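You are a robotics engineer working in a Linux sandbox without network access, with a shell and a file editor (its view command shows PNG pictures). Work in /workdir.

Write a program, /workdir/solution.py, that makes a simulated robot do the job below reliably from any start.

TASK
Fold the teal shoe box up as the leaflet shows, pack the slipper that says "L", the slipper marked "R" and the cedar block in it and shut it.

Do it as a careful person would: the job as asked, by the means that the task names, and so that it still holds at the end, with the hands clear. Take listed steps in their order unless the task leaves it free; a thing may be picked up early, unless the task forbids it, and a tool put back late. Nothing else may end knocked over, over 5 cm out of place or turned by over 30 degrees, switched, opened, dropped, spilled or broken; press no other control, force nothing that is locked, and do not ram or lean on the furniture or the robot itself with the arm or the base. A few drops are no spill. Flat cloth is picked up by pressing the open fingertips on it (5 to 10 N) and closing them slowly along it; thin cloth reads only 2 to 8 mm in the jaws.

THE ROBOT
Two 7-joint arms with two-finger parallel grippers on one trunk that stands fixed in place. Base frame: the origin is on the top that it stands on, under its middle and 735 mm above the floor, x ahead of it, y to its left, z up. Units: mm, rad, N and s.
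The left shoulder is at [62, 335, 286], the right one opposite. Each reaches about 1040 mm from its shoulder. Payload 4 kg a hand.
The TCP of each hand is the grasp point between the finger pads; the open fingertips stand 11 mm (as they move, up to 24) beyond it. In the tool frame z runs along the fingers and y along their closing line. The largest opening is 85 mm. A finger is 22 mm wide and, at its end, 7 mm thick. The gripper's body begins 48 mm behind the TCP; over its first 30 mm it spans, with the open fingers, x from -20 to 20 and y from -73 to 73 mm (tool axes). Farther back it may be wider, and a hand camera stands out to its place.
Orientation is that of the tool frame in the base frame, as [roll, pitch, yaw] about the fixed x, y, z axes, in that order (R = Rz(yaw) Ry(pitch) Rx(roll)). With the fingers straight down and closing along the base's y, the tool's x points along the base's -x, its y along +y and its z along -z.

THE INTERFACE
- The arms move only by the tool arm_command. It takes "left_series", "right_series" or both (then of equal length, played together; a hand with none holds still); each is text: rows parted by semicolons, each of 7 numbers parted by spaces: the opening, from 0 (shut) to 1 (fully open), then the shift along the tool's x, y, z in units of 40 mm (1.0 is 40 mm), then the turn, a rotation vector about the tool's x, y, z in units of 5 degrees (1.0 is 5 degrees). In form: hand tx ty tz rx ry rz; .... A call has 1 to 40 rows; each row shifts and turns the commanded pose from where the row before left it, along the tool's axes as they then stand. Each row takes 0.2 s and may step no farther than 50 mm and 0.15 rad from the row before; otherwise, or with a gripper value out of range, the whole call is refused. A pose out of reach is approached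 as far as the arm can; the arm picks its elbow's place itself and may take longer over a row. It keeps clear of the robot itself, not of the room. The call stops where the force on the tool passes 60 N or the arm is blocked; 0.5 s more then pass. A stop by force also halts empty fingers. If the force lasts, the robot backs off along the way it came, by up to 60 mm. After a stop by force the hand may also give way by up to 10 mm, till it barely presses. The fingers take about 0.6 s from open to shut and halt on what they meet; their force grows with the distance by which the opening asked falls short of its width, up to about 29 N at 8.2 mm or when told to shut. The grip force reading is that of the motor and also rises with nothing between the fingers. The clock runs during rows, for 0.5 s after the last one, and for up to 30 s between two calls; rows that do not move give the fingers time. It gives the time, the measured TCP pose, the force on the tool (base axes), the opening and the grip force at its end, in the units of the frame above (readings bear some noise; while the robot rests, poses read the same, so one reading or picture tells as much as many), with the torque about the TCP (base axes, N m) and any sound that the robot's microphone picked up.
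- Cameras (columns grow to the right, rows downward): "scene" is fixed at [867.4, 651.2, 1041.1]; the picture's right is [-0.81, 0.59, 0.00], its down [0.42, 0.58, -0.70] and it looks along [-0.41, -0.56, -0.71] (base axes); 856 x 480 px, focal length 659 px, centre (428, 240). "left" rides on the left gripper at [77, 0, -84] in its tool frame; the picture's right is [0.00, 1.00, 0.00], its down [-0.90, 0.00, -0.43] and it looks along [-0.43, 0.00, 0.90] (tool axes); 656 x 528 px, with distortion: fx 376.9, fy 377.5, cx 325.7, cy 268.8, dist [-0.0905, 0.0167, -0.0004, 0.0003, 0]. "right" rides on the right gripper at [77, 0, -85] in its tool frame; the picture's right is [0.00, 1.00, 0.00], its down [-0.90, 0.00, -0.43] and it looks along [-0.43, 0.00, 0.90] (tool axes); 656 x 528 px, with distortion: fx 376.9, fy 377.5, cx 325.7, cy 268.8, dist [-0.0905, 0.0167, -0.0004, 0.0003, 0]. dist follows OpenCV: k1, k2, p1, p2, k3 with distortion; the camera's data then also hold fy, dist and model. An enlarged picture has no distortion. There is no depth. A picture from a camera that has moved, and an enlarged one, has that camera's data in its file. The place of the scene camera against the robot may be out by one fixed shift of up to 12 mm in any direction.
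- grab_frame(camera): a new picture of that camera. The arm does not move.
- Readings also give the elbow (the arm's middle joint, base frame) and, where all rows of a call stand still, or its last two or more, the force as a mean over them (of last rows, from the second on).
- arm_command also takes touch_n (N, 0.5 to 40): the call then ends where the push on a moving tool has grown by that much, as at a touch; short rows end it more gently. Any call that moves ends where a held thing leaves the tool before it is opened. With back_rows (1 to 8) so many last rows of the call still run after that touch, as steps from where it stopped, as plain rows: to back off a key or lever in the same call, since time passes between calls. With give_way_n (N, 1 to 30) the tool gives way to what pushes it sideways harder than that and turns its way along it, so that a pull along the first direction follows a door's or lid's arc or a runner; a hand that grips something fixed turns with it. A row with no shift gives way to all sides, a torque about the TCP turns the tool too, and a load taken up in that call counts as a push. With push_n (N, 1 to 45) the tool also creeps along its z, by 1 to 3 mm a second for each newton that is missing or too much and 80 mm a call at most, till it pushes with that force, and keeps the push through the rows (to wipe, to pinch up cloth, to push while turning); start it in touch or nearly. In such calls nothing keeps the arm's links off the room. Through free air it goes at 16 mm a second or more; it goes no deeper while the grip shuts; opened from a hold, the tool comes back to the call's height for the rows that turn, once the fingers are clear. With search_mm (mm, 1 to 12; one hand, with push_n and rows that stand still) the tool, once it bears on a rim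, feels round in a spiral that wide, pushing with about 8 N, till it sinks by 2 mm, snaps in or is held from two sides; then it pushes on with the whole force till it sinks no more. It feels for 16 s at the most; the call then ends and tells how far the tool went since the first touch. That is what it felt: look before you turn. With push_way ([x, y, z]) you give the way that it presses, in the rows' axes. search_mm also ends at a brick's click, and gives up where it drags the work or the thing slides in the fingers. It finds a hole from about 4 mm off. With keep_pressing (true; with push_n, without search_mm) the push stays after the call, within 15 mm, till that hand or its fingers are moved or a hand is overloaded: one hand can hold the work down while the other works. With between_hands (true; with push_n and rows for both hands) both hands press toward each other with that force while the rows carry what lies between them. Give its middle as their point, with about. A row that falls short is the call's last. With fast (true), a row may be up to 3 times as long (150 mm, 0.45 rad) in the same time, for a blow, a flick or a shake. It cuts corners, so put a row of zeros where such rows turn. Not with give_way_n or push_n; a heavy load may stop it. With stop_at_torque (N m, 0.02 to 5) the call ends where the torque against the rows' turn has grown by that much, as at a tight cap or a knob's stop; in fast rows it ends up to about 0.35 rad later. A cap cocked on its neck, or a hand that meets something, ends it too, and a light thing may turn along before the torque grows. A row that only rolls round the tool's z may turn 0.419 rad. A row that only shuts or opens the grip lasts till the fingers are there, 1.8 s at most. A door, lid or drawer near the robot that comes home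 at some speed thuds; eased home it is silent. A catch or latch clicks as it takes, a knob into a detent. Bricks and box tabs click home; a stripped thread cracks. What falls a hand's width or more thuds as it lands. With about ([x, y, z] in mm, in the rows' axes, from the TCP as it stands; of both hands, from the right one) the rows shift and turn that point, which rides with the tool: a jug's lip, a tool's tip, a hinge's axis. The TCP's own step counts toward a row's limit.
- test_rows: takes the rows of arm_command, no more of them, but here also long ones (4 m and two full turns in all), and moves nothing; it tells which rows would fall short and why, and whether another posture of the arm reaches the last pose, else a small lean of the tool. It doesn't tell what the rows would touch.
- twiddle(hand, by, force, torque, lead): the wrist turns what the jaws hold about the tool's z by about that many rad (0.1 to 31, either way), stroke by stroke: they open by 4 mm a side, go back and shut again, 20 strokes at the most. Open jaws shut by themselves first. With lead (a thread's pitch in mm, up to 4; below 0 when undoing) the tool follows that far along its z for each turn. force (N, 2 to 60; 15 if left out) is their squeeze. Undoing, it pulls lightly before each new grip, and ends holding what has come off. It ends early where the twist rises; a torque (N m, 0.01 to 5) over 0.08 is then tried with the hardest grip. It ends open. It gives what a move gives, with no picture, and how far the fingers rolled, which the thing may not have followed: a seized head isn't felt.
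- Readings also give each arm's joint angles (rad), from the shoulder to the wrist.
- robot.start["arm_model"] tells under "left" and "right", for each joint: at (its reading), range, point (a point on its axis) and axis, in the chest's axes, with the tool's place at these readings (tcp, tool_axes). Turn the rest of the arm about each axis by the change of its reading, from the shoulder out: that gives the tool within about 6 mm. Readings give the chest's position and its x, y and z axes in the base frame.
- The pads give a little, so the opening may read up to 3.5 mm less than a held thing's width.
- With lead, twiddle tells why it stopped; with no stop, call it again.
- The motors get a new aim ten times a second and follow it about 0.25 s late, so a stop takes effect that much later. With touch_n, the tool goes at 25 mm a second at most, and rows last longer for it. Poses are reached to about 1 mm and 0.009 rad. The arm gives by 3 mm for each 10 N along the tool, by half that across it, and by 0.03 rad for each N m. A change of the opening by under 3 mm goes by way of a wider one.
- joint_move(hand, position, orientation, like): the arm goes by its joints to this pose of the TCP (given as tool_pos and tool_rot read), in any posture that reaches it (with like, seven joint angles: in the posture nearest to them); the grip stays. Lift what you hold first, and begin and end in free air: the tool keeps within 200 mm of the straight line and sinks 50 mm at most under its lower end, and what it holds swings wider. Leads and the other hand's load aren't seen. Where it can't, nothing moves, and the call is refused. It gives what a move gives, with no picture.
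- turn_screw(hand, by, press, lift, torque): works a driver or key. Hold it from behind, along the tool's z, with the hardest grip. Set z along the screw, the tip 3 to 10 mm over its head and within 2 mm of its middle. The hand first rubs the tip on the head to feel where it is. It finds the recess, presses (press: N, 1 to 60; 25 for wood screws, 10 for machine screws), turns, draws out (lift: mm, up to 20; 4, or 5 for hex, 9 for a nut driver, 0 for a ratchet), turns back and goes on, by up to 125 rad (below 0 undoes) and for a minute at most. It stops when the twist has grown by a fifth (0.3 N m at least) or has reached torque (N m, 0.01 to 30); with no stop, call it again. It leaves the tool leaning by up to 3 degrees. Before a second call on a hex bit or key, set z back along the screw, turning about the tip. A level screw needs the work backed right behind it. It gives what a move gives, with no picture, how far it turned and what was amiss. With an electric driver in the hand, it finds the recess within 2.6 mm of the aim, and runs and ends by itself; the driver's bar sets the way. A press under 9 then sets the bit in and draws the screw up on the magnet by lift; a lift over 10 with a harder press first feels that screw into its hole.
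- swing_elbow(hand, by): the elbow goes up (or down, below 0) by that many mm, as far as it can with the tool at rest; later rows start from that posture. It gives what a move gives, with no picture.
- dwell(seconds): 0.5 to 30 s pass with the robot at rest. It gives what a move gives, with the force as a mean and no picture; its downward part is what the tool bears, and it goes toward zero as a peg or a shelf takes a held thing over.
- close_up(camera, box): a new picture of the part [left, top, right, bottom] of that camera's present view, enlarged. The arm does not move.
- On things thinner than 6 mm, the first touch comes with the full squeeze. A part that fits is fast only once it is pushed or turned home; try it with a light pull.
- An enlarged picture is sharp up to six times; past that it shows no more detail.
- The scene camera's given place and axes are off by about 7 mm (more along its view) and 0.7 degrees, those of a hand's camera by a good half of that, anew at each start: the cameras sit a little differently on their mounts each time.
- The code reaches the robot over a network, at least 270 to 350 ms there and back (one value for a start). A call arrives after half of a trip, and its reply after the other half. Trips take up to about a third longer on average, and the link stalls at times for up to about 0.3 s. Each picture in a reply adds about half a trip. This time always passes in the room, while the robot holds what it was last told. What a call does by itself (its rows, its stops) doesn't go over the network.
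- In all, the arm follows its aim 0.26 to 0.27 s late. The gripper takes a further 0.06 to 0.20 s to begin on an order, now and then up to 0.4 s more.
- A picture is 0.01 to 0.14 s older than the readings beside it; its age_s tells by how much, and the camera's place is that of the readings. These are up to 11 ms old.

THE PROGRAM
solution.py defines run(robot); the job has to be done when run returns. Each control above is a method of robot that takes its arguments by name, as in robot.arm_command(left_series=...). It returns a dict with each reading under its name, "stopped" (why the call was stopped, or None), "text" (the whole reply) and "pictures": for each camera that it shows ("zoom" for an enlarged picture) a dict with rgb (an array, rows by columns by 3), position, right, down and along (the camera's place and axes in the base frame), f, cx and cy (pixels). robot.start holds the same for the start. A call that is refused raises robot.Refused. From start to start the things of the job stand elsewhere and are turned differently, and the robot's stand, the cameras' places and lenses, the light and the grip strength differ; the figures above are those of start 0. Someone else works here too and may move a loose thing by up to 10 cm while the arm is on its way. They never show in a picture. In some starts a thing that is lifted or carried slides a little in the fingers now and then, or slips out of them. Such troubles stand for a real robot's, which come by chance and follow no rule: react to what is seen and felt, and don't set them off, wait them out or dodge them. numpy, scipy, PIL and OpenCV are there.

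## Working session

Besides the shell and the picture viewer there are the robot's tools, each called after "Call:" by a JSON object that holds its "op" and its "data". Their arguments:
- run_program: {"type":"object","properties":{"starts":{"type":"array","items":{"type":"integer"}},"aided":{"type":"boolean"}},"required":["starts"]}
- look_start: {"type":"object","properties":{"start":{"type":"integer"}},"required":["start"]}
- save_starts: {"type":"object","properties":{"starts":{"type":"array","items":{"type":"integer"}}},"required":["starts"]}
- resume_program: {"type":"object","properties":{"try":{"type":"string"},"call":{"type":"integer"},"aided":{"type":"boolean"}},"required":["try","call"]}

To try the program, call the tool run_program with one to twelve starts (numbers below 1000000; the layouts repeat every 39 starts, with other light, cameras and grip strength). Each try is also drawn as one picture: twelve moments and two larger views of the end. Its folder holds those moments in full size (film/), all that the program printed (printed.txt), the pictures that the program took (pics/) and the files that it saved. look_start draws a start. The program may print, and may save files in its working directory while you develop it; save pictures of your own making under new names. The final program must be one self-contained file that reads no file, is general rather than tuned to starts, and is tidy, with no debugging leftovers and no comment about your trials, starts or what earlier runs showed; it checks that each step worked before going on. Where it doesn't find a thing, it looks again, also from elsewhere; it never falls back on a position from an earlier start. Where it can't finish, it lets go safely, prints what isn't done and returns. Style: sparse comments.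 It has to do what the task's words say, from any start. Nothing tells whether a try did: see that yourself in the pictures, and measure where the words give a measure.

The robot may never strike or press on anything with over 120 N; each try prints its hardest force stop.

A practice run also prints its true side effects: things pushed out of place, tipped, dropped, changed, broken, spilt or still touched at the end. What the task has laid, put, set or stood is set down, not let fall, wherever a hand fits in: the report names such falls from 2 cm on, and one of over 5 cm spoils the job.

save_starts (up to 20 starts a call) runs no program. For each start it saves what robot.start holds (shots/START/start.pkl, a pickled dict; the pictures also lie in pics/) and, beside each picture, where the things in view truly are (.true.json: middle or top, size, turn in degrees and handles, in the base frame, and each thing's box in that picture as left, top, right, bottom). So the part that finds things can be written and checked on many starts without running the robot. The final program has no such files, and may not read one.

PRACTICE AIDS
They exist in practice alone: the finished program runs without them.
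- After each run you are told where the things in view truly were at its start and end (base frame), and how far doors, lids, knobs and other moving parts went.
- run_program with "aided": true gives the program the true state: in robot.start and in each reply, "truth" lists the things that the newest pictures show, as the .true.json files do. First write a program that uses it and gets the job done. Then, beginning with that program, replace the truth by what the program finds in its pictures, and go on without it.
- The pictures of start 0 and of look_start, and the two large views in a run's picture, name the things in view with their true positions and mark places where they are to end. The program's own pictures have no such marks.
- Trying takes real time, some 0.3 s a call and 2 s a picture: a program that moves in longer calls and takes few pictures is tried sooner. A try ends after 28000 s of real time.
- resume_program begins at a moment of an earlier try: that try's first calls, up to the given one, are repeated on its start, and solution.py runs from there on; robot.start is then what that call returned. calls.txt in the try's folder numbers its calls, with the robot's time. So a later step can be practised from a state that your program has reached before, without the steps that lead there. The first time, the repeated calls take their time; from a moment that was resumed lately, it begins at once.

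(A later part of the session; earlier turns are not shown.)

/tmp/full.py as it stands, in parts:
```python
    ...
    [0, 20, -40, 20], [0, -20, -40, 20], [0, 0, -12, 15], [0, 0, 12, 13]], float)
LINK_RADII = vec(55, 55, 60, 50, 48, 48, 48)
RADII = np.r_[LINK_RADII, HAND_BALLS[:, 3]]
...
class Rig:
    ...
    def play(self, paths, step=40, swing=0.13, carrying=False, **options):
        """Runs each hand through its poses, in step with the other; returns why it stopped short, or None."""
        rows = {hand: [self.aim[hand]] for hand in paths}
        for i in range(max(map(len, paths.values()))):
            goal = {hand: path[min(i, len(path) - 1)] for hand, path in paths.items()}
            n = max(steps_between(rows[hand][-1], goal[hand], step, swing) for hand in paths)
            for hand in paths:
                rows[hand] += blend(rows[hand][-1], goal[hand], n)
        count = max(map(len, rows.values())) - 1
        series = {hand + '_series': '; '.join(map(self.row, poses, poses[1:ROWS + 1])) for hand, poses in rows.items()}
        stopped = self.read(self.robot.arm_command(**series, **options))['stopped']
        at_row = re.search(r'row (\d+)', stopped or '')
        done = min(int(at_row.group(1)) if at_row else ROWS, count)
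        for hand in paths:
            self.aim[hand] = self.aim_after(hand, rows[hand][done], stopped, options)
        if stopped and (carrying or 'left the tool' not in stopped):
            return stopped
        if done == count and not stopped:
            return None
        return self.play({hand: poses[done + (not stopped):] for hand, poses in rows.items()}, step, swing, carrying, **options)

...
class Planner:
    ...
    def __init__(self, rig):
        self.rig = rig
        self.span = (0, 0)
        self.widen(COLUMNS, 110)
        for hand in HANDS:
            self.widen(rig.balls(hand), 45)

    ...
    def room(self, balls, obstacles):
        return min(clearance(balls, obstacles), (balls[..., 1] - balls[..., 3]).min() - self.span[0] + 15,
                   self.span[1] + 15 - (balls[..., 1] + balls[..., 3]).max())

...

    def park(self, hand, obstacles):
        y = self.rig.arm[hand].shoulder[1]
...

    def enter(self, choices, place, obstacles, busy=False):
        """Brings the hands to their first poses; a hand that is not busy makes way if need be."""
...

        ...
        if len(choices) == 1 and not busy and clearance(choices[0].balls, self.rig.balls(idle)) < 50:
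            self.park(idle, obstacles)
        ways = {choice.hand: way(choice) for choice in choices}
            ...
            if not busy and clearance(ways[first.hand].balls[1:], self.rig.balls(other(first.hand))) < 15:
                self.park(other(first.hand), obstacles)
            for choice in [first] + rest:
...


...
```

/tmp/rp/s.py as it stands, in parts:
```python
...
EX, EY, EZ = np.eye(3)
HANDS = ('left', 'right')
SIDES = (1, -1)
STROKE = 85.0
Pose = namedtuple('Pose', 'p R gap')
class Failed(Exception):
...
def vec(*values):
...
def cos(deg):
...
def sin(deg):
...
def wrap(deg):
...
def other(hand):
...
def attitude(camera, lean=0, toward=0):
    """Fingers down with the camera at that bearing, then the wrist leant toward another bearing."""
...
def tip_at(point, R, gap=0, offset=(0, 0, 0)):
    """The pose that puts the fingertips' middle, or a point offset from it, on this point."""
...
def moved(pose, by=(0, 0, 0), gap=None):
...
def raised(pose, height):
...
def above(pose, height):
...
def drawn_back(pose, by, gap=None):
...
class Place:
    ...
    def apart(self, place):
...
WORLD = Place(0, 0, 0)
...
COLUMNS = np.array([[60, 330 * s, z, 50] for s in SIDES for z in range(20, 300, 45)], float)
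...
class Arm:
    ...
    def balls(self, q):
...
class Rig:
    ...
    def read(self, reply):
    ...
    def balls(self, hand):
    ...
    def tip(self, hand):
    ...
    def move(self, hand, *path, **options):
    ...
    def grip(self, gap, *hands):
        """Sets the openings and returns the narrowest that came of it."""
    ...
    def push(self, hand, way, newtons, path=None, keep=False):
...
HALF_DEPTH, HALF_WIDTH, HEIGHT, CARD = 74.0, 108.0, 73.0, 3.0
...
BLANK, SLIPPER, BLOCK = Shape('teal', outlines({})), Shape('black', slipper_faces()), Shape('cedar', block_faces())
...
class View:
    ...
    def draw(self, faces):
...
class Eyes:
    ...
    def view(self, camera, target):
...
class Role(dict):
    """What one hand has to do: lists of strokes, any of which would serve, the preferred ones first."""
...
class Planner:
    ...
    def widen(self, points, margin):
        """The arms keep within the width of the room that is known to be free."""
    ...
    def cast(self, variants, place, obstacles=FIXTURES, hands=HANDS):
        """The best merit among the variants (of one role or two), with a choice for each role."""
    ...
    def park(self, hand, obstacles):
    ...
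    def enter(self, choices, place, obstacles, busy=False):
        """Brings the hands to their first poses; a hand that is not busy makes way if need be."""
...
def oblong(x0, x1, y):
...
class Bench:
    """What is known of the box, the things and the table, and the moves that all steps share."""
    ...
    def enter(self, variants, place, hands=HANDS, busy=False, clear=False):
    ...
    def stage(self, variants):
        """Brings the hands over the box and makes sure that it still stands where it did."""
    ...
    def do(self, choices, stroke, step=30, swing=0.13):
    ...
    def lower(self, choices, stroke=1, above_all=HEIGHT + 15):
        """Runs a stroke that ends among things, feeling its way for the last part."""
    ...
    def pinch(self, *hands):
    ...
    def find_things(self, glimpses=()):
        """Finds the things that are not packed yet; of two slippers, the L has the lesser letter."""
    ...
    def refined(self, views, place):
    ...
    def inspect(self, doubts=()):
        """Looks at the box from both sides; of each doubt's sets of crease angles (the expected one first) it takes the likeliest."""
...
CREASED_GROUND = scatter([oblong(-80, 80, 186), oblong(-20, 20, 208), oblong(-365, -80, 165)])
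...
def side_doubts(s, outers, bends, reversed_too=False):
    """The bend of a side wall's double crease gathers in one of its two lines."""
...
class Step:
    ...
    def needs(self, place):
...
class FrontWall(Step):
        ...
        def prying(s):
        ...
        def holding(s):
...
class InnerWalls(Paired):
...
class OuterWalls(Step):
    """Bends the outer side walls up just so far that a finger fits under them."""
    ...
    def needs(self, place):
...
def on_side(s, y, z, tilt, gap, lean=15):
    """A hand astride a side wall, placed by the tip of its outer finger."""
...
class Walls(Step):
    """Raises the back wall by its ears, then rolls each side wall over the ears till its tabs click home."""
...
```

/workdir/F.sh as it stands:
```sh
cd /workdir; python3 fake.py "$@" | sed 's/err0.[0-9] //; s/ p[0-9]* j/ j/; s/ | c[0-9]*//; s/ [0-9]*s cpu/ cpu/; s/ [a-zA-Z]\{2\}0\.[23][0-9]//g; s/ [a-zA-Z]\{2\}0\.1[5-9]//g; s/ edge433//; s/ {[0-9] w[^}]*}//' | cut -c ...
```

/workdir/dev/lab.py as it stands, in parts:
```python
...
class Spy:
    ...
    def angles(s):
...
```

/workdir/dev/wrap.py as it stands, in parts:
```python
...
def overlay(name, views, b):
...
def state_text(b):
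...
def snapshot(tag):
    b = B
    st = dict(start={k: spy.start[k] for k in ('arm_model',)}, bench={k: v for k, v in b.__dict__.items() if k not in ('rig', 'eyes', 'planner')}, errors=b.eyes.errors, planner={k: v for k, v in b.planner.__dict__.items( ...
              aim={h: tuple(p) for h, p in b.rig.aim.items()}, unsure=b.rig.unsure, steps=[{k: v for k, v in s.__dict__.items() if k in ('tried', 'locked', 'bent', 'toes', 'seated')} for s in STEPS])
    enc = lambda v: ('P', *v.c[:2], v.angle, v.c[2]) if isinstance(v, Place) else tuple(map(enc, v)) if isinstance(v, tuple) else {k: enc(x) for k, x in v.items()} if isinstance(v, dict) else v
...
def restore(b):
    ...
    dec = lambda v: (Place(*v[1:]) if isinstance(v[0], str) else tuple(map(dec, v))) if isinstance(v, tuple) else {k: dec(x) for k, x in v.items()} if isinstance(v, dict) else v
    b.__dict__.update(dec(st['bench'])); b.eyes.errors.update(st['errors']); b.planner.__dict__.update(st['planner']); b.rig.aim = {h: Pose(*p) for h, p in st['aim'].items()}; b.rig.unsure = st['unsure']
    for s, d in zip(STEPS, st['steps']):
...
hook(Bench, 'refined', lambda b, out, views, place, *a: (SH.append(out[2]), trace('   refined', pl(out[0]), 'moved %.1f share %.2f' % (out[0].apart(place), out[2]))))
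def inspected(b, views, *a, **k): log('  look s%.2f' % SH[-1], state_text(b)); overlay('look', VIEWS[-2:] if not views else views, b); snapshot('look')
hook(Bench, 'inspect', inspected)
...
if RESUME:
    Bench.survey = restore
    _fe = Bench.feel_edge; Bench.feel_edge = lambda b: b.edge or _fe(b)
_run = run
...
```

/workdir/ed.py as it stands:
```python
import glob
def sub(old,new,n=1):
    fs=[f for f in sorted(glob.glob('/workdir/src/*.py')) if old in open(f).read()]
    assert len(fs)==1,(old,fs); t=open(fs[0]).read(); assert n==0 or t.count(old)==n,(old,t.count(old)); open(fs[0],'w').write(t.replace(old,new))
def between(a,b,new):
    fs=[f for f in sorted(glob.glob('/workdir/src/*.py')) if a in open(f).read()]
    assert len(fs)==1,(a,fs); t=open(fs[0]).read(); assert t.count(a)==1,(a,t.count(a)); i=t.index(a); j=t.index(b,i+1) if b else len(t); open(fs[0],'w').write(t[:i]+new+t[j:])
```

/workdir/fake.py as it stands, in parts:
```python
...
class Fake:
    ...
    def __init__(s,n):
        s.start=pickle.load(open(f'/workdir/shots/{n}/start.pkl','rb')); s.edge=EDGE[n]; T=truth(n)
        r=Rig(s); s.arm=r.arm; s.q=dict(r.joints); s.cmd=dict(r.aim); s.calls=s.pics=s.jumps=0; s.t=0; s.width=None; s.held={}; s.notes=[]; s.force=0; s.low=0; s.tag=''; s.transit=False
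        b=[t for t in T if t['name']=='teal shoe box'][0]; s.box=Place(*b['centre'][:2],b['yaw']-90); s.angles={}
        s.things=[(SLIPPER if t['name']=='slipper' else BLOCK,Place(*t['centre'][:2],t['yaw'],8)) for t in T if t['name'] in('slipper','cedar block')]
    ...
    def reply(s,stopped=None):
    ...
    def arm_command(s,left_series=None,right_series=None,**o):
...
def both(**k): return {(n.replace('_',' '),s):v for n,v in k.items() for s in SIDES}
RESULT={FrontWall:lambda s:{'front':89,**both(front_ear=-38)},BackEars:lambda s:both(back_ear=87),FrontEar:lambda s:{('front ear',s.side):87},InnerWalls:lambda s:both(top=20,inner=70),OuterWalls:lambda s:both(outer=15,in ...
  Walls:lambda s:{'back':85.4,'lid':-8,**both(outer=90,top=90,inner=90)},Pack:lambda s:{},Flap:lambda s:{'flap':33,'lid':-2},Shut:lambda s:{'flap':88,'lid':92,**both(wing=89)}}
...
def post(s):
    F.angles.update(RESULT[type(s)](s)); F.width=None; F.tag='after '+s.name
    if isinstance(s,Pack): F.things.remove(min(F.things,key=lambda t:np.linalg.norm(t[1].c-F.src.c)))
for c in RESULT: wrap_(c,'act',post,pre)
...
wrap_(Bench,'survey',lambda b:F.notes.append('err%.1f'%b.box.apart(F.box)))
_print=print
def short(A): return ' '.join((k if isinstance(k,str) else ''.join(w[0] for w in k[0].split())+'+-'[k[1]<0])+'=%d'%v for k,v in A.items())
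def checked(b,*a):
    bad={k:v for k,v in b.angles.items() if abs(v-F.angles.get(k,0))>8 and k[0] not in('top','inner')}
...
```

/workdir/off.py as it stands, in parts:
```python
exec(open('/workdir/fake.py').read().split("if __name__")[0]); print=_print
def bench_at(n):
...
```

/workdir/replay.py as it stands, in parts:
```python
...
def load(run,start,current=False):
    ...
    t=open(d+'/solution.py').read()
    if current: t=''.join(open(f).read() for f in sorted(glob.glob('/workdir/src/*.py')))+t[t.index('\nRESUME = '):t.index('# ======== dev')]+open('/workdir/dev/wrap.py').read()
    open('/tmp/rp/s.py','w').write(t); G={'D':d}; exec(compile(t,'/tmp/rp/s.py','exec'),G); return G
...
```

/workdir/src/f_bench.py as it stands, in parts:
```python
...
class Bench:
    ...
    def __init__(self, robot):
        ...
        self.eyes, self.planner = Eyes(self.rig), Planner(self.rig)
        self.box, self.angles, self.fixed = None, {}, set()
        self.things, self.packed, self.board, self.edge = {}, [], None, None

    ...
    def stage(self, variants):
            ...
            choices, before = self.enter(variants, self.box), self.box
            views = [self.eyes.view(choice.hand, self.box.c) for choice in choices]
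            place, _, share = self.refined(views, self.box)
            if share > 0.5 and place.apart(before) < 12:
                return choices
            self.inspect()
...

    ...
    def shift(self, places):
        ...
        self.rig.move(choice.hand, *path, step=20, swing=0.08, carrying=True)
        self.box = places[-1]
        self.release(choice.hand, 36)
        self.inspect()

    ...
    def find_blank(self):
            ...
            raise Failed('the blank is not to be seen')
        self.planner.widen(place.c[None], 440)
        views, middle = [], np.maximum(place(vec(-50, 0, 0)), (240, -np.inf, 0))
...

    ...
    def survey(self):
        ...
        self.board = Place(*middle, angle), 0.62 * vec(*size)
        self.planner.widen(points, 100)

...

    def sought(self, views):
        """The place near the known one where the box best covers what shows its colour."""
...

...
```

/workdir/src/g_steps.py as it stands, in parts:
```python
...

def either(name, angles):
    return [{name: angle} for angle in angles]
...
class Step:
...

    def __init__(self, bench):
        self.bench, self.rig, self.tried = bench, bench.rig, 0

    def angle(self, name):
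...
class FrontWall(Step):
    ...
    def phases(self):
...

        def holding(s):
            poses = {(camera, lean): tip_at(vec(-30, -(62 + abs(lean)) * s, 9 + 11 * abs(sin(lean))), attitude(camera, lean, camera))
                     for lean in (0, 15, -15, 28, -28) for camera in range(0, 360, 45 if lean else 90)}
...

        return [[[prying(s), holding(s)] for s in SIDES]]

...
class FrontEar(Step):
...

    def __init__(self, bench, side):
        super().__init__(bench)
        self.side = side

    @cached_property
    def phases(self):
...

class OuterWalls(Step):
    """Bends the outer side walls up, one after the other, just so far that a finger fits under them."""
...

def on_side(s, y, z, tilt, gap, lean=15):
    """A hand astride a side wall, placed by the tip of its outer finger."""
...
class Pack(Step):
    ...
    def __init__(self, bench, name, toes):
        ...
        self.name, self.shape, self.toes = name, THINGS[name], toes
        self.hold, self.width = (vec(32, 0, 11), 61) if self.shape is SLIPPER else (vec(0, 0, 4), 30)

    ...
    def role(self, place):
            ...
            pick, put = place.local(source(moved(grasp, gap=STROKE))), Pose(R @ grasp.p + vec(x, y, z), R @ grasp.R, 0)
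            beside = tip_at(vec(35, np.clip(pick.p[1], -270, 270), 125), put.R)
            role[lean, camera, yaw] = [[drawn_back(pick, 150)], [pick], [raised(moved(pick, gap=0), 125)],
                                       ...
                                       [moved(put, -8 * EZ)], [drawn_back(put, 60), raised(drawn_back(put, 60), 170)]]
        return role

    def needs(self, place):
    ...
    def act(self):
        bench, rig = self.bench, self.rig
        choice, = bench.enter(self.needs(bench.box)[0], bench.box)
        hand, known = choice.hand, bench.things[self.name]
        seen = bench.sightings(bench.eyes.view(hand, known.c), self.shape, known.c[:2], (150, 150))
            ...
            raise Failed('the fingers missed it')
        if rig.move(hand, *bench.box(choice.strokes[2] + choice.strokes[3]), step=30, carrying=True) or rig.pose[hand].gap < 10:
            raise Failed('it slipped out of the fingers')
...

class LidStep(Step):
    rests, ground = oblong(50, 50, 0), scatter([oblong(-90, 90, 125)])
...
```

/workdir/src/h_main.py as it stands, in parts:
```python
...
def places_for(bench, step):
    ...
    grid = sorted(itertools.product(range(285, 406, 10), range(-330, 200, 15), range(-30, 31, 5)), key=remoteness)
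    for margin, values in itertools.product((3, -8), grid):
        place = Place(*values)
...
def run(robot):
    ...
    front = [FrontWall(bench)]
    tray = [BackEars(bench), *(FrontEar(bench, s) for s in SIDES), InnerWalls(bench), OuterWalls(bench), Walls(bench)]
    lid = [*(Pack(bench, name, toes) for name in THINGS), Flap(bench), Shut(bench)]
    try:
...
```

View /tmp/m.png

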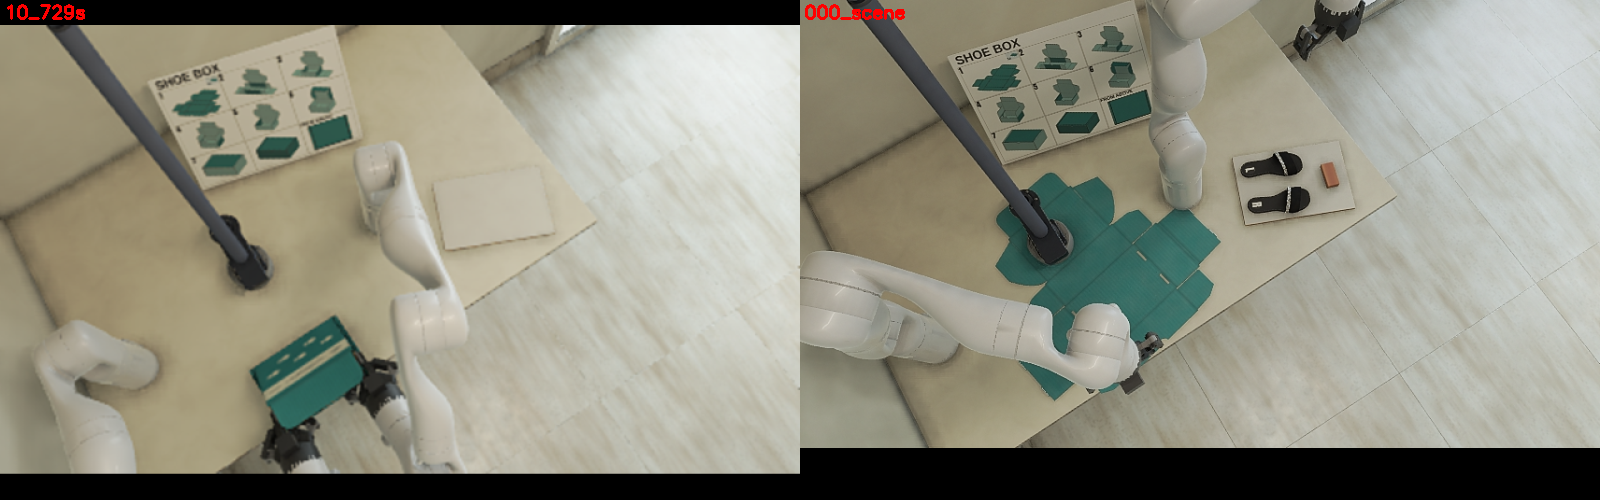

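```bash
cd /workdir && cat > /tmp/e.py <<'EOF'
exec(open('/workdir/ed.py').read())
sub("LINK_RADII = vec(55, 55, 60, 50,", "LINK_RADII = vec(55, 62, 72, 58,")
sub("        self.widen(COLUMNS, 110)\n        for hand in HANDS:\n            self.widen(rig.balls(hand), 45)", "        self.widen(COLUMNS, 105)\n        for hand in HANDS:\n            self.widen(rig.balls(hand), 60)")
sub("""(balls[..., 1] - balls[..., 3]).min() - self.span[0] + 15,
                   self.span[1] + 15 - (""", """(balls[..., 1] - balls[..., 3]).min() - self.span[0],
                   self.span[1] - (""")
sub("self.planner.widen(place.c[None], 440)", "self.planner.widen(place.c[None], 450)")
sub("self.planner.widen(points, 100)", "self.planner.widen(points, 115)")
sub("""        stopped = self.read(self.robot.arm_command(**series, **options))['stopped']
""", """        reply = self.read(self.robot.arm_command(**series, **options))
        stopped = '; '.join(re.findall('.*out of reach.*', reply['text'])) or reply['stopped']
""")
between("    def park(self, hand, obstacles):", "    def enter(self, choices, place, obstacles, busy", '''    def park(self, hand, obstacles, needed):
        """Takes the hand out of the room that the other arm needs."""
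        y, gap = self.rig.arm[hand].shoulder[1], self.rig.aim[hand].gap
        role = Role({(x, dy, camera): [[tip_at(vec(x, y + np.sign(y) * dy, 340), attitude(camera), gap)]]
                     for x, dy in ((400, 150), (400, 0), (330, 0), (300, 250), (200, 300), (580, 0)) for camera in (0, 90, -90)})
        avoid = np.vstack([obstacles, needed.reshape(-1, 4) + (0, 0, 0, 30)])
        self.enter(self.cast([[role]], WORLD, avoid, [hand])[1], WORLD, obstacles, busy=True)

''')
sub("self.park(idle, obstacles)", "self.park(idle, obstacles, choices[0].balls)")
sub("self.park(other(first.hand), obstacles)", "self.park(other(first.hand), obstacles, ways[first.hand].balls)")
# holding role
between("        def holding(s):\n", "        return [[[prying(s), holding(s)]", "")
sub("[prying(s), holding(s)]", "[prying(s), holding_down(-30, -62 * s)]")
sub("def either(name, angles):", '''def holding_down(x, y):
    poses = {(camera, lean): tip_at(vec(x, y + np.sign(y) * abs(lean), 9 + 11 * abs(sin(lean))), attitude(camera, lean, camera))
             for lean in (0, 15, -15, 28, -28) for camera in range(0, 360, 45 if lean else 90)}
    return Role({key: [[raised(pose, 150)], [pose]] for key, pose in poses.items()})


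def either(name, angles):''')
sub("""    def __init__(self, bench):
        self.bench, self.rig, self.tried = bench, bench.rig, 0
""", """    def __init__(self, bench, side=0):
        self.bench, self.rig, self.side, self.tried = bench, bench.rig, side, 0
""")
sub("""    def __init__(self, bench, side):
        super().__init__(bench)
        self.side = side

""", "")
between("class OuterWalls(Step):", "def on_side(", '''class OuterWall(Step):
    """Bends an outer side wall up just so far that a finger fits under it."""
    name, ground, bent = 'outer side walls', CREASED_GROUND, False

    @cached_property
    def phases(self):
        s = self.side

        def strokes(camera):
            def at(a, gap=0):
                R = attitude(camera, -a / 4, 90 * s)
                return Pose(vec(0, s * (HALF_WIDTH + 74.5 * cos(a)), 1.5 + HEIGHT * sin(a)) - R[:, 2] * 66, R, gap)

            return [[raised(at(0, 60), 160)], [at(0, 60)], [at(a) for a in range(0, 45, 11)], [at(30), at(16)],
                    [raised(at(16, 60), 160)]]

        return [[[Role({camera: strokes(camera) for camera in (0, 180)}), holding_down(-10, -25 * s)]]]

    def act(self):
        bench, rig = self.bench, self.rig
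        worker, holder = bench.stage(self.phases[0])
        bench.lower([worker, holder])
        rig.push(holder.hand, -EZ, 20, keep=True)
        bench.pinch(worker.hand)
        bench.do([worker], 2, 6)
        bench.pinch(worker.hand)
        self.bent, bench.angles['outer', self.side] = True, 15
        bench.do([worker], 3, 10)
        rig.grip(60, worker.hand)
        bench.do([worker], 4)
        bench.do([holder], 0)

    def doubts(self):
        return [side_doubts(self.side, [15] if self.bent else [0, 8], (80, 90, 68))]

    def done(self):
        return self.bent


''')
sub("InnerWalls(bench), OuterWalls(bench), Walls(bench)]", "InnerWalls(bench),\n            *(OuterWall(bench, s) for s in SIDES), Walls(bench)]")
# stage / stands
sub("""            views = [self.eyes.view(choice.hand, self.box.c) for choice in choices]
            place, _, share = self.refined(views, self.box)
            if share > 0.5 and place.apart(before) < 12:
                return choices""", """            if self.in_place([choice.hand for choice in choices]):
                return choices""")
sub("""    def sought(self, views):""", '''    def in_place(self, cameras):
        place, _, share = self.refined([self.eyes.view(camera, self.box.c) for camera in cameras], self.box)
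        return share > 0.5 and place.apart(self.box) < 12

    def contents(self, colour):
        """The area (mm²) of that colour seen within the box's rim at the last inspection."""
        rim = [self.box(oblong(-68, 68, 98) + HEIGHT * EZ)]
        return np.mean([(view.draw(rim) & view.open & view.masks[colour]).sum() * view.grain ** 2 for view in self.views])

    def sought(self, views):''')
sub("""                    self.box = place
                    self.angles.update(angles)
                    return views""", """                    self.box, self.views = place, views
                    self.angles.update(angles)
                    return""")
sub("self.box, self.angles, self.fixed = None, {}, set()", "self.box, self.angles, self.fixed, self.views = None, {}, set(), []")
# Pack
sub("(vec(32, 0, 11), 61) if self.shape is SLIPPER else (vec(0, 0, 4), 30)", "(vec(32, 0, 6), 61, 3000) if self.shape is SLIPPER else (vec(0, 0, 4), 30, 700)")
sub("self.hold, self.width = ", "self.before = 0\n        self.hold, self.width, self.area = ")
between("            beside = tip_at(vec(35", "        return role\n", """            out, along = pick.p[:2]
            beside = tip_at(vec(max(out, 35), np.clip(along, -270, 270) if out > 0 else 270 * np.sign(along), 108), put.R)
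            lifted = raised(moved(pick, gap=0), 65 if abs(along) > 240 else 108)
            role[lean, camera, yaw] = [[drawn_back(pick, 150)], [pick], [lifted, beside, tip_at(vec(20, put.p[1], 108), put.R)],
                                       [raised(put, 105), moved(put, -8 * EZ)],
                                       [drawn_back(put, 60), raised(drawn_back(put, 60), 170)]]
""")
between("        if rig.move(hand, *bench.box(choice.strokes[2] + choice.strokes[3])", "class LidStep", '''        _, _, carry, put, leave = bench.box(choice.strokes)
        stopped = rig.move(hand, *carry, step=30, carrying=True)
        if not stopped and (self.tried > 1 or bench.in_place([hand])):
            rig.move(hand, *put, step=10, touch_n=3, carrying=True)
        if rig.pose[hand].gap < 10:
            raise Failed('it slipped out of the fingers')
        if stopped or rig.tip(hand)[2] > HEIGHT - 12:
            rig.move(hand, above(rig.aim[hand], 108), *carry[::-1][-1 if stopped else 0:], step=30, carrying=True)
            raise Failed(stopped or 'it does not go into the box')
        rig.grip(min(STROKE, rig.pose[hand].gap + 9), hand)
        rig.move(hand, *(moved(pose, gap=rig.aim[hand].gap) for pose in leave))
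        self.toes.append(int(np.sign(choice.key[2])))

    def review(self):
        bench = self.bench
        bench.inspect()
        if bench.contents(self.shape.colour) > self.before + self.area:
            bench.packed.append(self.name)
            del bench.things[self.name]
        else:
            bench.find_things()

    def done(self):
        return self.name in self.bench.packed


''')
sub("""        choice, = bench.enter(self.needs(bench.box)[0], bench.box)
""", """        self.before = bench.contents(self.shape.colour)
        choice, = bench.enter(self.needs(bench.box)[0], bench.box)
""")
sub("self.before = 0\n", "self.before = np.inf\n")
EOF
python3 /tmp/e.py; python3 - <<'EOF'
t=open('/workdir/fake.py').read()
t=t.replace("InnerWalls:lambda s:both(top=20,inner=70),OuterWalls:lambda s:both(outer=15,inner=58)","InnerWalls:lambda s:both(top=81,inner=6),OuterWall:lambda s:{('outer',s.side):15,('top',s.side):74}")
t=t.replace("    if isinstance(s,Pack): F.things.remove(min(F.things,key=lambda t:np.linalg.norm(t[1].c-F.src.c)))","    if isinstance(s,Pack): F.things.remove(min(F.things,key=lambda t:np.linalg.norm(t[1].c-F.src.c))); F.inside+=5000")
t=t.replace("s.transit=False\n","s.transit=False; s.inside=0\n",1).replace("_print=print\n","_print=print\nBench.contents=lambda b,c:F.inside\n")
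open('/workdir/fake.py','w').write(t)
t=open('/workdir/dev/wrap.py').read()
t=t.replace("k not in ('rig', 'eyes', 'planner')","k not in ('rig', 'eyes', 'planner', 'views')").replace("state_text(b)); overlay('look'","state_text(b), *(['in %d %d' % (b.contents('black'), b.contents('cedar'))] if 'back' in b.fixed and b.angles.get('flap', 0) < 20 else [])); overlay('look'")
t=t.replace("    Bench.survey = restore\n","    Bench.survey = lambda b: (restore(b), b.inspect())\n").replace("unsure=b.rig.unsure,","unsure=b.rig.unsure, clicks=b.rig.clicks,").replace("b.rig.unsure = st['unsure']","b.rig.unsure = st['unsure']; b.rig.clicks = st['clicks']")
open('/workdir/dev/wrap.py','w').write(t)
EOF
sh F.sh 17 18 7 2 4 5 6 8
```

```text
17 (198,70,11) edge342 ->(295,30,0) ->(315,75,0) ->(295,0,0) ->(345,90,-9) ->(285,0,-9) sR0.14 ->(285,0,0) sl0.09 j4 cpu35 y-429
18 (227,-268,11) edge407 ->(345,-180,-5) ->(375,-105,10) ->(335,-60,0) ->(335,-150,10) ->(315,-30,5) j1 cpu44 y-672
7 (371,-261,7) ->(385,-135,4) ->(345,-105,0) ->(335,-120,4) j1 cpu22 y-639
2 (270,136,-6) ->(345,30,0) ->(365,75,-14) ->(335,-74,5) sl0.14 j4 cpu25 y-432
4 (256,116,19) ->(345,30,0) ->(365,75,-15) ->(335,-74,5) sl0.14 j3 cpu26 y-432
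5 (336,134,29) ->(345,30,0) ->(365,75,-14) ->(335,-75,5) j3 cpu26 y-421
6 (340,126,1) ->(345,30,0) ->(365,75,-15) tf0.14 ->(335,-75,4) j2 cpu25 y-421
8 (299,-83,-9) ->(355,-105,9) ->(345,0,0) sl0.14 j3 cpu26 y-519
```

```bash
cd /workdir && cat > /tmp/e.py <<'EOF'
exec(open('/workdir/ed.py').read())
sub("""        self.toes.append(int(np.sign(choice.key[2])))
""", "")
sub("""        _, _, carry, put, leave = bench.box(choice.strokes)
""", """        _, _, carry, put, leave = bench.box(choice.strokes)
        self.heading = int(np.sign(choice.key[2]))
""")
sub("self.before = np.inf\n", "self.before, self.heading = np.inf, 1\n")
sub("""            bench.packed.append(self.name)
""", """            self.toes.append(self.heading)
            bench.packed.append(self.name)
""")
sub("itertools.product((3, -8), grid)", "itertools.product((10, 3, -8), grid)")
EOF
python3 /tmp/e.py; python3 mk.py; (sh F.sh 9 10 11 12 13 15 16 19 20 22 23 24 25 26 27 28 29 30 31 32 33 34 35 37 > /tmp/F.txt 2>&1 &)
```

```text
(no output)
```

Call:
{"op": "run_program", "data": {"starts": [7,2,19,24], "aided": true}}

```text
start 7: the program ran to its end; ended at 748 s after 331 calls; force stops 0; side effects: none; picture: runs/049_start7/film.png
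truly, at the start (base frame, mm): teal shoe box middle [371.0, -261.0, 2.0], turned 97.0 degrees; slipper middle [265.0, 204.0, 25.0], turned 31.0 degrees; teal shoe box inside top [367.0, -261.0, 3.0], turned 97.0 degrees; slipper middle [312.0, 123.0, 25.0], turned 28.0 degrees; cedar block middle [405.0, 231.0, 17.0], turned -56.0 degrees; teal shoe box front wall middle [481.0, -247.0, 2.0], turned to 0.0 degrees (shut 90.0, open 0.0); teal shoe box right front ear middle [463.0, -110.0, 2.0], turned to -0.0 degrees (shut 90.0, open 0.0); white work board middle [327.0, 186.0, 4.0], turned -60.0 degrees; teal shoe box left front ear middle [496.0, -385.0, 2.0], turned to -0.0 degrees (shut 90.0, open 0.0); teal shoe box right outer wall middle [353.0, -117.0, 2.0], turned to 0.0 degrees (shut 90.0, open 0.0); teal shoe box left outer wall middle [389.0, -405.0, 2.0], turned to 0.0 degrees (shut 90.0, open 0.0); teal shoe box right wall top middle [349.0, -77.0, 2.0], turned to 0.0 degrees (shut 90.0, open 0.0); teal shoe box left wall top middle [394.0, -444.0, 2.0], turned to 0.0 degrees (shut 90.0, open 0.0); teal shoe box back wall middle [261.0, -274.0, 2.0], turned to -0.0 degrees (shut 90.0, open 0.0); teal shoe box right inner wall middle [344.0, -38.0, 2.0], turned to 0.0 degrees (shut 90.0, open 0.0); teal shoe box left inner wall middle [398.0, -483.0, 2.0], turned to 0.0 degrees (shut 90.0, open 0.0)
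truly, at the end (base frame, mm): teal shoe box right wall top middle [324.0, -30.0, 74.0], turned to 94.7 degrees (shut 90.0, open 0.0); teal shoe box left wall top middle [343.0, -239.0, 74.0], turned to 92.6 degrees (shut 90.0, open 0.0); teal shoe box right lid wing middle [323.0, -38.0, 44.0], turned to 88.6 degrees (shut 90.0, open 0.0); teal shoe box left lid wing middle [340.0, -232.0, 44.0], turned to 88.2 degrees (shut 90.0, open 0.0); teal shoe box right outer wall middle [324.0, -27.0, 38.0], turned to 89.7 degrees (shut 90.0, open 0.0); teal shoe box left outer wall middle [343.0, -243.0, 38.0], turned to 89.7 degrees (shut 90.0, open 0.0); teal shoe box right inner wall middle [324.0, -33.0, 38.0], turned to 85.3 degrees (shut 90.0, open 0.0); teal shoe box left inner wall middle [342.0, -236.0, 38.0], turned to 87.8 degrees (shut 90.0, open 0.0); teal shoe box lid middle [330.0, -135.0, 72.0], turned to 92.9 degrees (shut 90.0, open 0.0); teal shoe box front wall middle [407.0, -128.0, 38.0], turned to 89.9 degrees (shut 90.0, open 0.0); teal shoe box tuck flap middle [403.0, -129.0, 37.0], turned to 86.6 degrees (shut 90.0, open 0.0); teal shoe box back wall middle [259.0, -141.0, 38.0], turned to 88.9 degrees (shut 90.0, open 0.0); white work board middle [327.0, 186.0, 4.0], turned -60.0 degrees
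truly, parts that move: teal shoe box front wall turns from 90 (shut) to 0 (open) degrees: 0 at the start, 0 to 162.2 on the way, 89.9 at the end; teal shoe box right front ear turns from 90 (shut) to 0 (open) degrees: -0 at the start, -78.8 to 167.5 on the way, 89.6 at the end; teal shoe box left front ear turns from 90 (shut) to 0 (open) degrees: -0 at the start, -78.8 to 168 on the way, 89.6 at the end; teal shoe box right outer wall turns from 90 (shut) to 0 (open) degrees: 0 at the start, 0 to 90.2 on the way, 89.7 at the end; teal shoe box left outer wall turns from 90 (shut) to 0 (open) degrees: 0 at the start, 0 to 90.3 on the way, 89.7 at the end; teal shoe box right wall top turns from 90 (shut) to 0 (open) degrees: 0 at the start, 0 to 156.1 on the way, 94.7 at the end; teal shoe box left wall top turns from 90 (shut) to 0 (open) degrees: 0 at the start, 0 to 155.9 on the way, 92.6 at the end; teal shoe box back wall turns from 90 (shut) to 0 (open) degrees: -0 at the start, -0.3 to 91.8 on the way, 88.9 at the end
The box is folded, packed and shut.

start 2: the program ran to its end; ended at 726 s after 324 calls; force stops 0; side effects: none; picture: runs/049_start2/film.png
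truly, at the start (base frame, mm): teal shoe box middle [270.0, 136.0, 2.0], turned 84.0 degrees; slipper middle [215.0, 577.0, 25.0], turned -160.0 degrees; teal shoe box inside top [266.0, 136.0, 3.0], turned 84.0 degrees; slipper middle [184.0, 666.0, 25.0], turned -163.0 degrees; cedar block middle [72.0, 577.0, 17.0], turned 113.0 degrees; teal shoe box left front ear middle [365.0, -14.0, 2.0], turned to -0.0 degrees (shut 90.0, open 0.0); teal shoe box front wall middle [380.0, 124.0, 2.0], turned to 0.0 degrees (shut 90.0, open 0.0); teal shoe box left outer wall middle [255.0, -9.0, 2.0], turned to 0.0 degrees (shut 90.0, open 0.0); teal shoe box left wall top middle [251.0, -48.0, 2.0], turned to 0.0 degrees (shut 90.0, open 0.0); teal shoe box left inner wall middle [247.0, -87.0, 2.0], turned to 0.0 degrees (shut 90.0, open 0.0); white work board middle [157.0, 607.0, 4.0], turned 109.0 degrees; teal shoe box left back ear middle [147.0, 9.0, 2.0], turned to 0.0 degrees (shut 90.0, open 0.0); teal shoe box right front ear middle [393.0, 262.0, 2.0], turned to -0.0 degrees (shut 90.0, open 0.0); teal shoe box back wall middle [160.0, 147.0, 2.0], turned to -0.0 degrees (shut 90.0, open 0.0); teal shoe box right outer wall middle [285.0, 280.0, 2.0], turned to 0.0 degrees (shut 90.0, open 0.0); teal shoe box right wall top middle [289.0, 320.0, 2.0], turned to 0.0 degrees (shut 90.0, open 0.0)
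truly, at the end (base frame, mm): teal shoe box middle [434.0, 91.0, 2.0], turned 80.0 degrees; slipper middle [215.0, 577.0, 25.0], turned -160.0 degrees; teal shoe box inside top [430.0, 91.0, 3.0], turned 80.0 degrees; slipper middle [184.0, 666.0, 25.0], turned -163.0 degrees; cedar block middle [72.0, 577.0, 17.0], turned 113.0 degrees; teal shoe box left wall top middle [416.0, -13.0, 74.0], turned to 94.2 degrees (shut 90.0, open 0.0); teal shoe box right wall top middle [453.0, 194.0, 74.0], turned to 94.3 degrees (shut 90.0, open 0.0); teal shoe box left outer wall middle [415.0, -16.0, 38.0], turned to 89.7 degrees (shut 90.0, open 0.0); teal shoe box left inner wall middle [416.0, -10.0, 38.0], turned to 86.2 degrees (shut 90.0, open 0.0); teal shoe box right outer wall middle [453.0, 198.0, 38.0], turned to 89.7 degrees (shut 90.0, open 0.0); teal shoe box right inner wall middle [452.0, 191.0, 38.0], turned to 85.9 degrees (shut 90.0, open 0.0); teal shoe box left front ear middle [456.0, -20.0, 37.0], turned to 89.6 degrees (shut 90.0, open 0.0); teal shoe box left back ear middle [308.0, 5.0, 35.0], turned to 87.3 degrees (shut 90.0, open 0.0); teal shoe box right front ear middle [493.0, 187.0, 37.0], turned to 89.6 degrees (shut 90.0, open 0.0); teal shoe box right back ear middle [346.0, 215.0, 35.0], turned to 86.7 degrees (shut 90.0, open 0.0); teal shoe box front wall middle [508.0, 78.0, 38.0], turned to 89.1 degrees (shut 90.0, open 0.0)
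truly, parts that move: teal shoe box left front ear turns from 90 (shut) to 0 (open) degrees: -0 at the start, -78.8 to 167.5 on the way, 89.6 at the end; teal shoe box front wall turns from 90 (shut) to 0 (open) degrees: 0 at the start, 0 to 162.2 on the way, 89.1 at the end; teal shoe box left outer wall turns from 90 (shut) to 0 (open) degrees: 0 at the start, 0 to 90.1 on the way, 89.7 at the end; teal shoe box left wall top turns from 90 (shut) to 0 (open) degrees: 0 at the start, 0 to 151.4 on the way, 94.2 at the end; teal shoe box left inner wall turns from 90 (shut) to 0 (open) degrees: 0 at the start, 0 to 109.2 on the way, 86.2 at the end; teal shoe box left back ear turns from 90 (shut) to 0 (open) degrees: 0 at the start, 0 to 170.7 on the way, 87.3 at the end; teal shoe box right front ear turns from 90 (shut) to 0 (open) degrees: -0 at the start, -78.8 to 167.8 on the way, 89.6 at the end; teal shoe box back wall turns from 90 (shut) to 0 (open) degrees: -0 at the start, -0.5 to 11.2 on the way, -0 at the end
back and side walls: the side wall did not fold over the ears
Stopped at: back and side walls. Not done: back and side walls, slipper L, slipper R, cedar block, tuck flap, shutting the lid.

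start 19: the program ran to its end; ended at 768 s after 334 calls; force stops 0; side effects: none; picture: runs/049_start19/film.png
truly, at the start (base frame, mm): teal shoe box middle [294.0, -143.0, 2.0], turned 85.0 degrees; slipper middle [245.0, 256.0, 25.0], turned 109.0 degrees; teal shoe box inside top [290.0, -142.0, 3.0], turned 85.0 degrees; slipper middle [335.0, 284.0, 25.0], turned 106.0 degrees; teal shoe box right front ear middle [415.0, -14.0, 2.0], turned to -0.0 degrees (shut 90.0, open 0.0); teal shoe box front wall middle [404.0, -152.0, 2.0], turned to 0.0 degrees (shut 90.0, open 0.0); teal shoe box right outer wall middle [306.0, 2.0, 2.0], turned to 0.0 degrees (shut 90.0, open 0.0); teal shoe box right wall top middle [310.0, 41.0, 2.0], turned to 0.0 degrees (shut 90.0, open 0.0); teal shoe box right inner wall middle [313.0, 81.0, 2.0], turned to 0.0 degrees (shut 90.0, open 0.0); white work board middle [276.0, 313.0, 4.0], turned 18.0 degrees; teal shoe box right back ear middle [197.0, 5.0, 2.0], turned to 0.0 degrees (shut 90.0, open 0.0); teal shoe box left front ear middle [391.0, -290.0, 2.0], turned to -0.0 degrees (shut 90.0, open 0.0); teal shoe box back wall middle [184.0, -133.0, 2.0], turned to -0.0 degrees (shut 90.0, open 0.0); teal shoe box left outer wall middle [282.0, -287.0, 2.0], turned to 0.0 degrees (shut 90.0, open 0.0); teal shoe box left wall top middle [279.0, -327.0, 2.0], turned to 0.0 degrees (shut 90.0, open 0.0); teal shoe box right lid wing middle [84.0, 0.0, 2.0], turned to 0.0 degrees (shut 90.0, open 0.0)
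truly, at the end (base frame, mm): teal shoe box left wall top middle [344.0, -135.0, 74.0], turned to 94.8 degrees (shut 90.0, open 0.0); teal shoe box right wall top middle [344.0, 75.0, 74.0], turned to 94.7 degrees (shut 90.0, open 0.0); teal shoe box left lid wing middle [340.0, -128.0, 44.0], turned to 88.5 degrees (shut 90.0, open 0.0); teal shoe box right lid wing middle [340.0, 68.0, 44.0], turned to 88.5 degrees (shut 90.0, open 0.0); teal shoe box left front ear middle [384.0, -135.0, 37.0], turned to 89.6 degrees (shut 90.0, open 0.0); teal shoe box right front ear middle [384.0, 75.0, 37.0], turned to 89.6 degrees (shut 90.0, open 0.0); teal shoe box left outer wall middle [344.0, -139.0, 38.0], turned to 89.7 degrees (shut 90.0, open 0.0); teal shoe box right outer wall middle [344.0, 78.0, 38.0], turned to 89.7 degrees (shut 90.0, open 0.0); teal shoe box left inner wall middle [344.0, -132.0, 38.0], turned to 85.3 degrees (shut 90.0, open 0.0); teal shoe box right inner wall middle [344.0, 72.0, 38.0], turned to 85.4 degrees (shut 90.0, open 0.0); teal shoe box lid middle [339.0, -30.0, 72.0], turned to 94.2 degrees (shut 90.0, open 0.0); teal shoe box front wall middle [418.0, -30.0, 38.0], turned to 89.2 degrees (shut 90.0, open 0.0); teal shoe box tuck flap middle [413.0, -30.0, 37.0], turned to 85.1 degrees (shut 90.0, open 0.0); teal shoe box back wall middle [268.0, -30.0, 38.0], turned to 87.6 degrees (shut 90.0, open 0.0); white work board middle [276.0, 313.0, 4.0], turned 18.0 degrees
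truly, parts that move: teal shoe box right front ear turns from 90 (shut) to 0 (open) degrees: -0 at the start, -78.8 to 167.7 on the way, 89.6 at the end; teal shoe box front wall turns from 90 (shut) to 0 (open) degrees: 0 at the start, 0 to 162.3 on the way, 89.2 at the end; teal shoe box right outer wall turns from 90 (shut) to 0 (open) degrees: 0 at the start, 0 to 90.3 on the way, 89.7 at the end; teal shoe box right wall top turns from 90 (shut) to 0 (open) degrees: 0 at the start, 0 to 156 on the way, 94.7 at the end; teal shoe box right inner wall turns from 90 (shut) to 0 (open) degrees: 0 at the start, 0 to 109.5 on the way, 85.4 at the end; teal shoe box right back ear turns from 90 (shut) to 0 (open) degrees: 0 at the start, 0 to 170.1 on the way, 89.6 at the end; teal shoe box left front ear turns from 90 (shut) to 0 (open) degrees: -0 at the start, -78.8 to 167.3 on the way, 89.6 at the end; teal shoe box back wall turns from 90 (shut) to 0 (open) degrees: -0 at the start, -0.3 to 91.8 on the way, 87.6 at the end
slipper R: a hand met something on its way down
The box is folded, packed and shut.

start 24: the program ran to its end; ended at 737 s after 320 calls; force stops 0; side effects: none; picture: runs/049_start24/film.png
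truly, at the start (base frame, mm): teal shoe box middle [286.0, 60.0, 2.0], turned 70.0 degrees; slipper middle [219.0, 488.0, 25.0], turned 116.0 degrees; teal shoe box inside top [282.0, 61.0, 3.0], turned 70.0 degrees; slipper middle [303.0, 528.0, 25.0], turned 113.0 degrees; teal shoe box front wall middle [390.0, 22.0, 2.0], turned to 0.0 degrees (shut 90.0, open 0.0); teal shoe box left front ear middle [342.0, -108.0, 2.0], turned to -0.0 degrees (shut 90.0, open 0.0); teal shoe box right front ear middle [436.0, 153.0, 2.0], turned to -0.0 degrees (shut 90.0, open 0.0); teal shoe box left outer wall middle [237.0, -77.0, 2.0], turned to 0.0 degrees (shut 90.0, open 0.0); teal shoe box right outer wall middle [335.0, 196.0, 2.0], turned to 0.0 degrees (shut 90.0, open 0.0); teal shoe box left wall top middle [224.0, -114.0, 2.0], turned to 0.0 degrees (shut 90.0, open 0.0); teal shoe box back wall middle [182.0, 97.0, 2.0], turned to -0.0 degrees (shut 90.0, open 0.0); teal shoe box right wall top middle [348.0, 234.0, 2.0], turned to 0.0 degrees (shut 90.0, open 0.0); teal shoe box left inner wall middle [210.0, -151.0, 2.0], turned to 0.0 degrees (shut 90.0, open 0.0); teal shoe box right inner wall middle [362.0, 271.0, 2.0], turned to 0.0 degrees (shut 90.0, open 0.0); teal shoe box left back ear middle [136.0, -34.0, 2.0], turned to 0.0 degrees (shut 90.0, open 0.0); white work board middle [242.0, 548.0, 4.0], turned 25.0 degrees
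truly, at the end (base frame, mm): teal shoe box middle [378.0, 104.0, 2.0], turned 82.0 degrees; teal shoe box right wall top middle [392.0, 208.0, 74.0], turned to 94.8 degrees (shut 90.0, open 0.0); teal shoe box left wall top middle [363.0, 0.0, 74.0], turned to 94.7 degrees (shut 90.0, open 0.0); teal shoe box right lid wing middle [386.0, 201.0, 44.0], turned to 89.2 degrees (shut 90.0, open 0.0); teal shoe box left lid wing middle [359.0, 8.0, 44.0], turned to 89.0 degrees (shut 90.0, open 0.0); teal shoe box left front ear middle [404.0, -6.0, 38.0], turned to 89.6 degrees (shut 90.0, open 0.0); teal shoe box right front ear middle [433.0, 202.0, 38.0], turned to 89.6 degrees (shut 90.0, open 0.0); teal shoe box right outer wall middle [393.0, 211.0, 38.0], turned to 89.6 degrees (shut 90.0, open 0.0); teal shoe box left outer wall middle [363.0, -4.0, 38.0], turned to 89.6 degrees (shut 90.0, open 0.0); teal shoe box right inner wall middle [392.0, 204.0, 38.0], turned to 84.7 degrees (shut 90.0, open 0.0); teal shoe box left inner wall middle [363.0, 3.0, 38.0], turned to 84.9 degrees (shut 90.0, open 0.0); teal shoe box lid middle [372.0, 105.0, 72.0], turned to 94.8 degrees (shut 90.0, open 0.0); teal shoe box front wall middle [452.0, 94.0, 38.0], turned to 88.1 degrees (shut 90.0, open 0.0); teal shoe box tuck flap middle [446.0, 94.0, 37.0], turned to 84.4 degrees (shut 90.0, open 0.0); teal shoe box back wall middle [302.0, 114.0, 38.0], turned to 86.9 degrees (shut 90.0, open 0.0)
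truly, parts that move: teal shoe box front wall turns from 90 (shut) to 0 (open) degrees: 0 at the start, 0 to 162.2 on the way, 88.1 at the end; teal shoe box left front ear turns from 90 (shut) to 0 (open) degrees: -0 at the start, -78.8 to 166.9 on the way, 89.6 at the end; teal shoe box right front ear turns from 90 (shut) to 0 (open) degrees: -0 at the start, -78.8 to 167.2 on the way, 89.6 at the end; teal shoe box left outer wall turns from 90 (shut) to 0 (open) degrees: 0 at the start, 0 to 90 on the way, 89.6 at the end; teal shoe box right outer wall turns from 90 (shut) to 0 (open) degrees: 0 at the start, 0 to 90 on the way, 89.6 at the end; teal shoe box left wall top turns from 90 (shut) to 0 (open) degrees: 0 at the start, 0 to 156.2 on the way, 94.7 at the end; teal shoe box back wall turns from 90 (shut) to 0 (open) degrees: -0 at the start, -0.4 to 91.8 on the way, 86.9 at the end; teal shoe box right wall top turns from 90 (shut) to 0 (open) degrees: 0 at the start, 0 to 153.9 on the way, 94.8 at the end
The box is folded, packed and shut.
```

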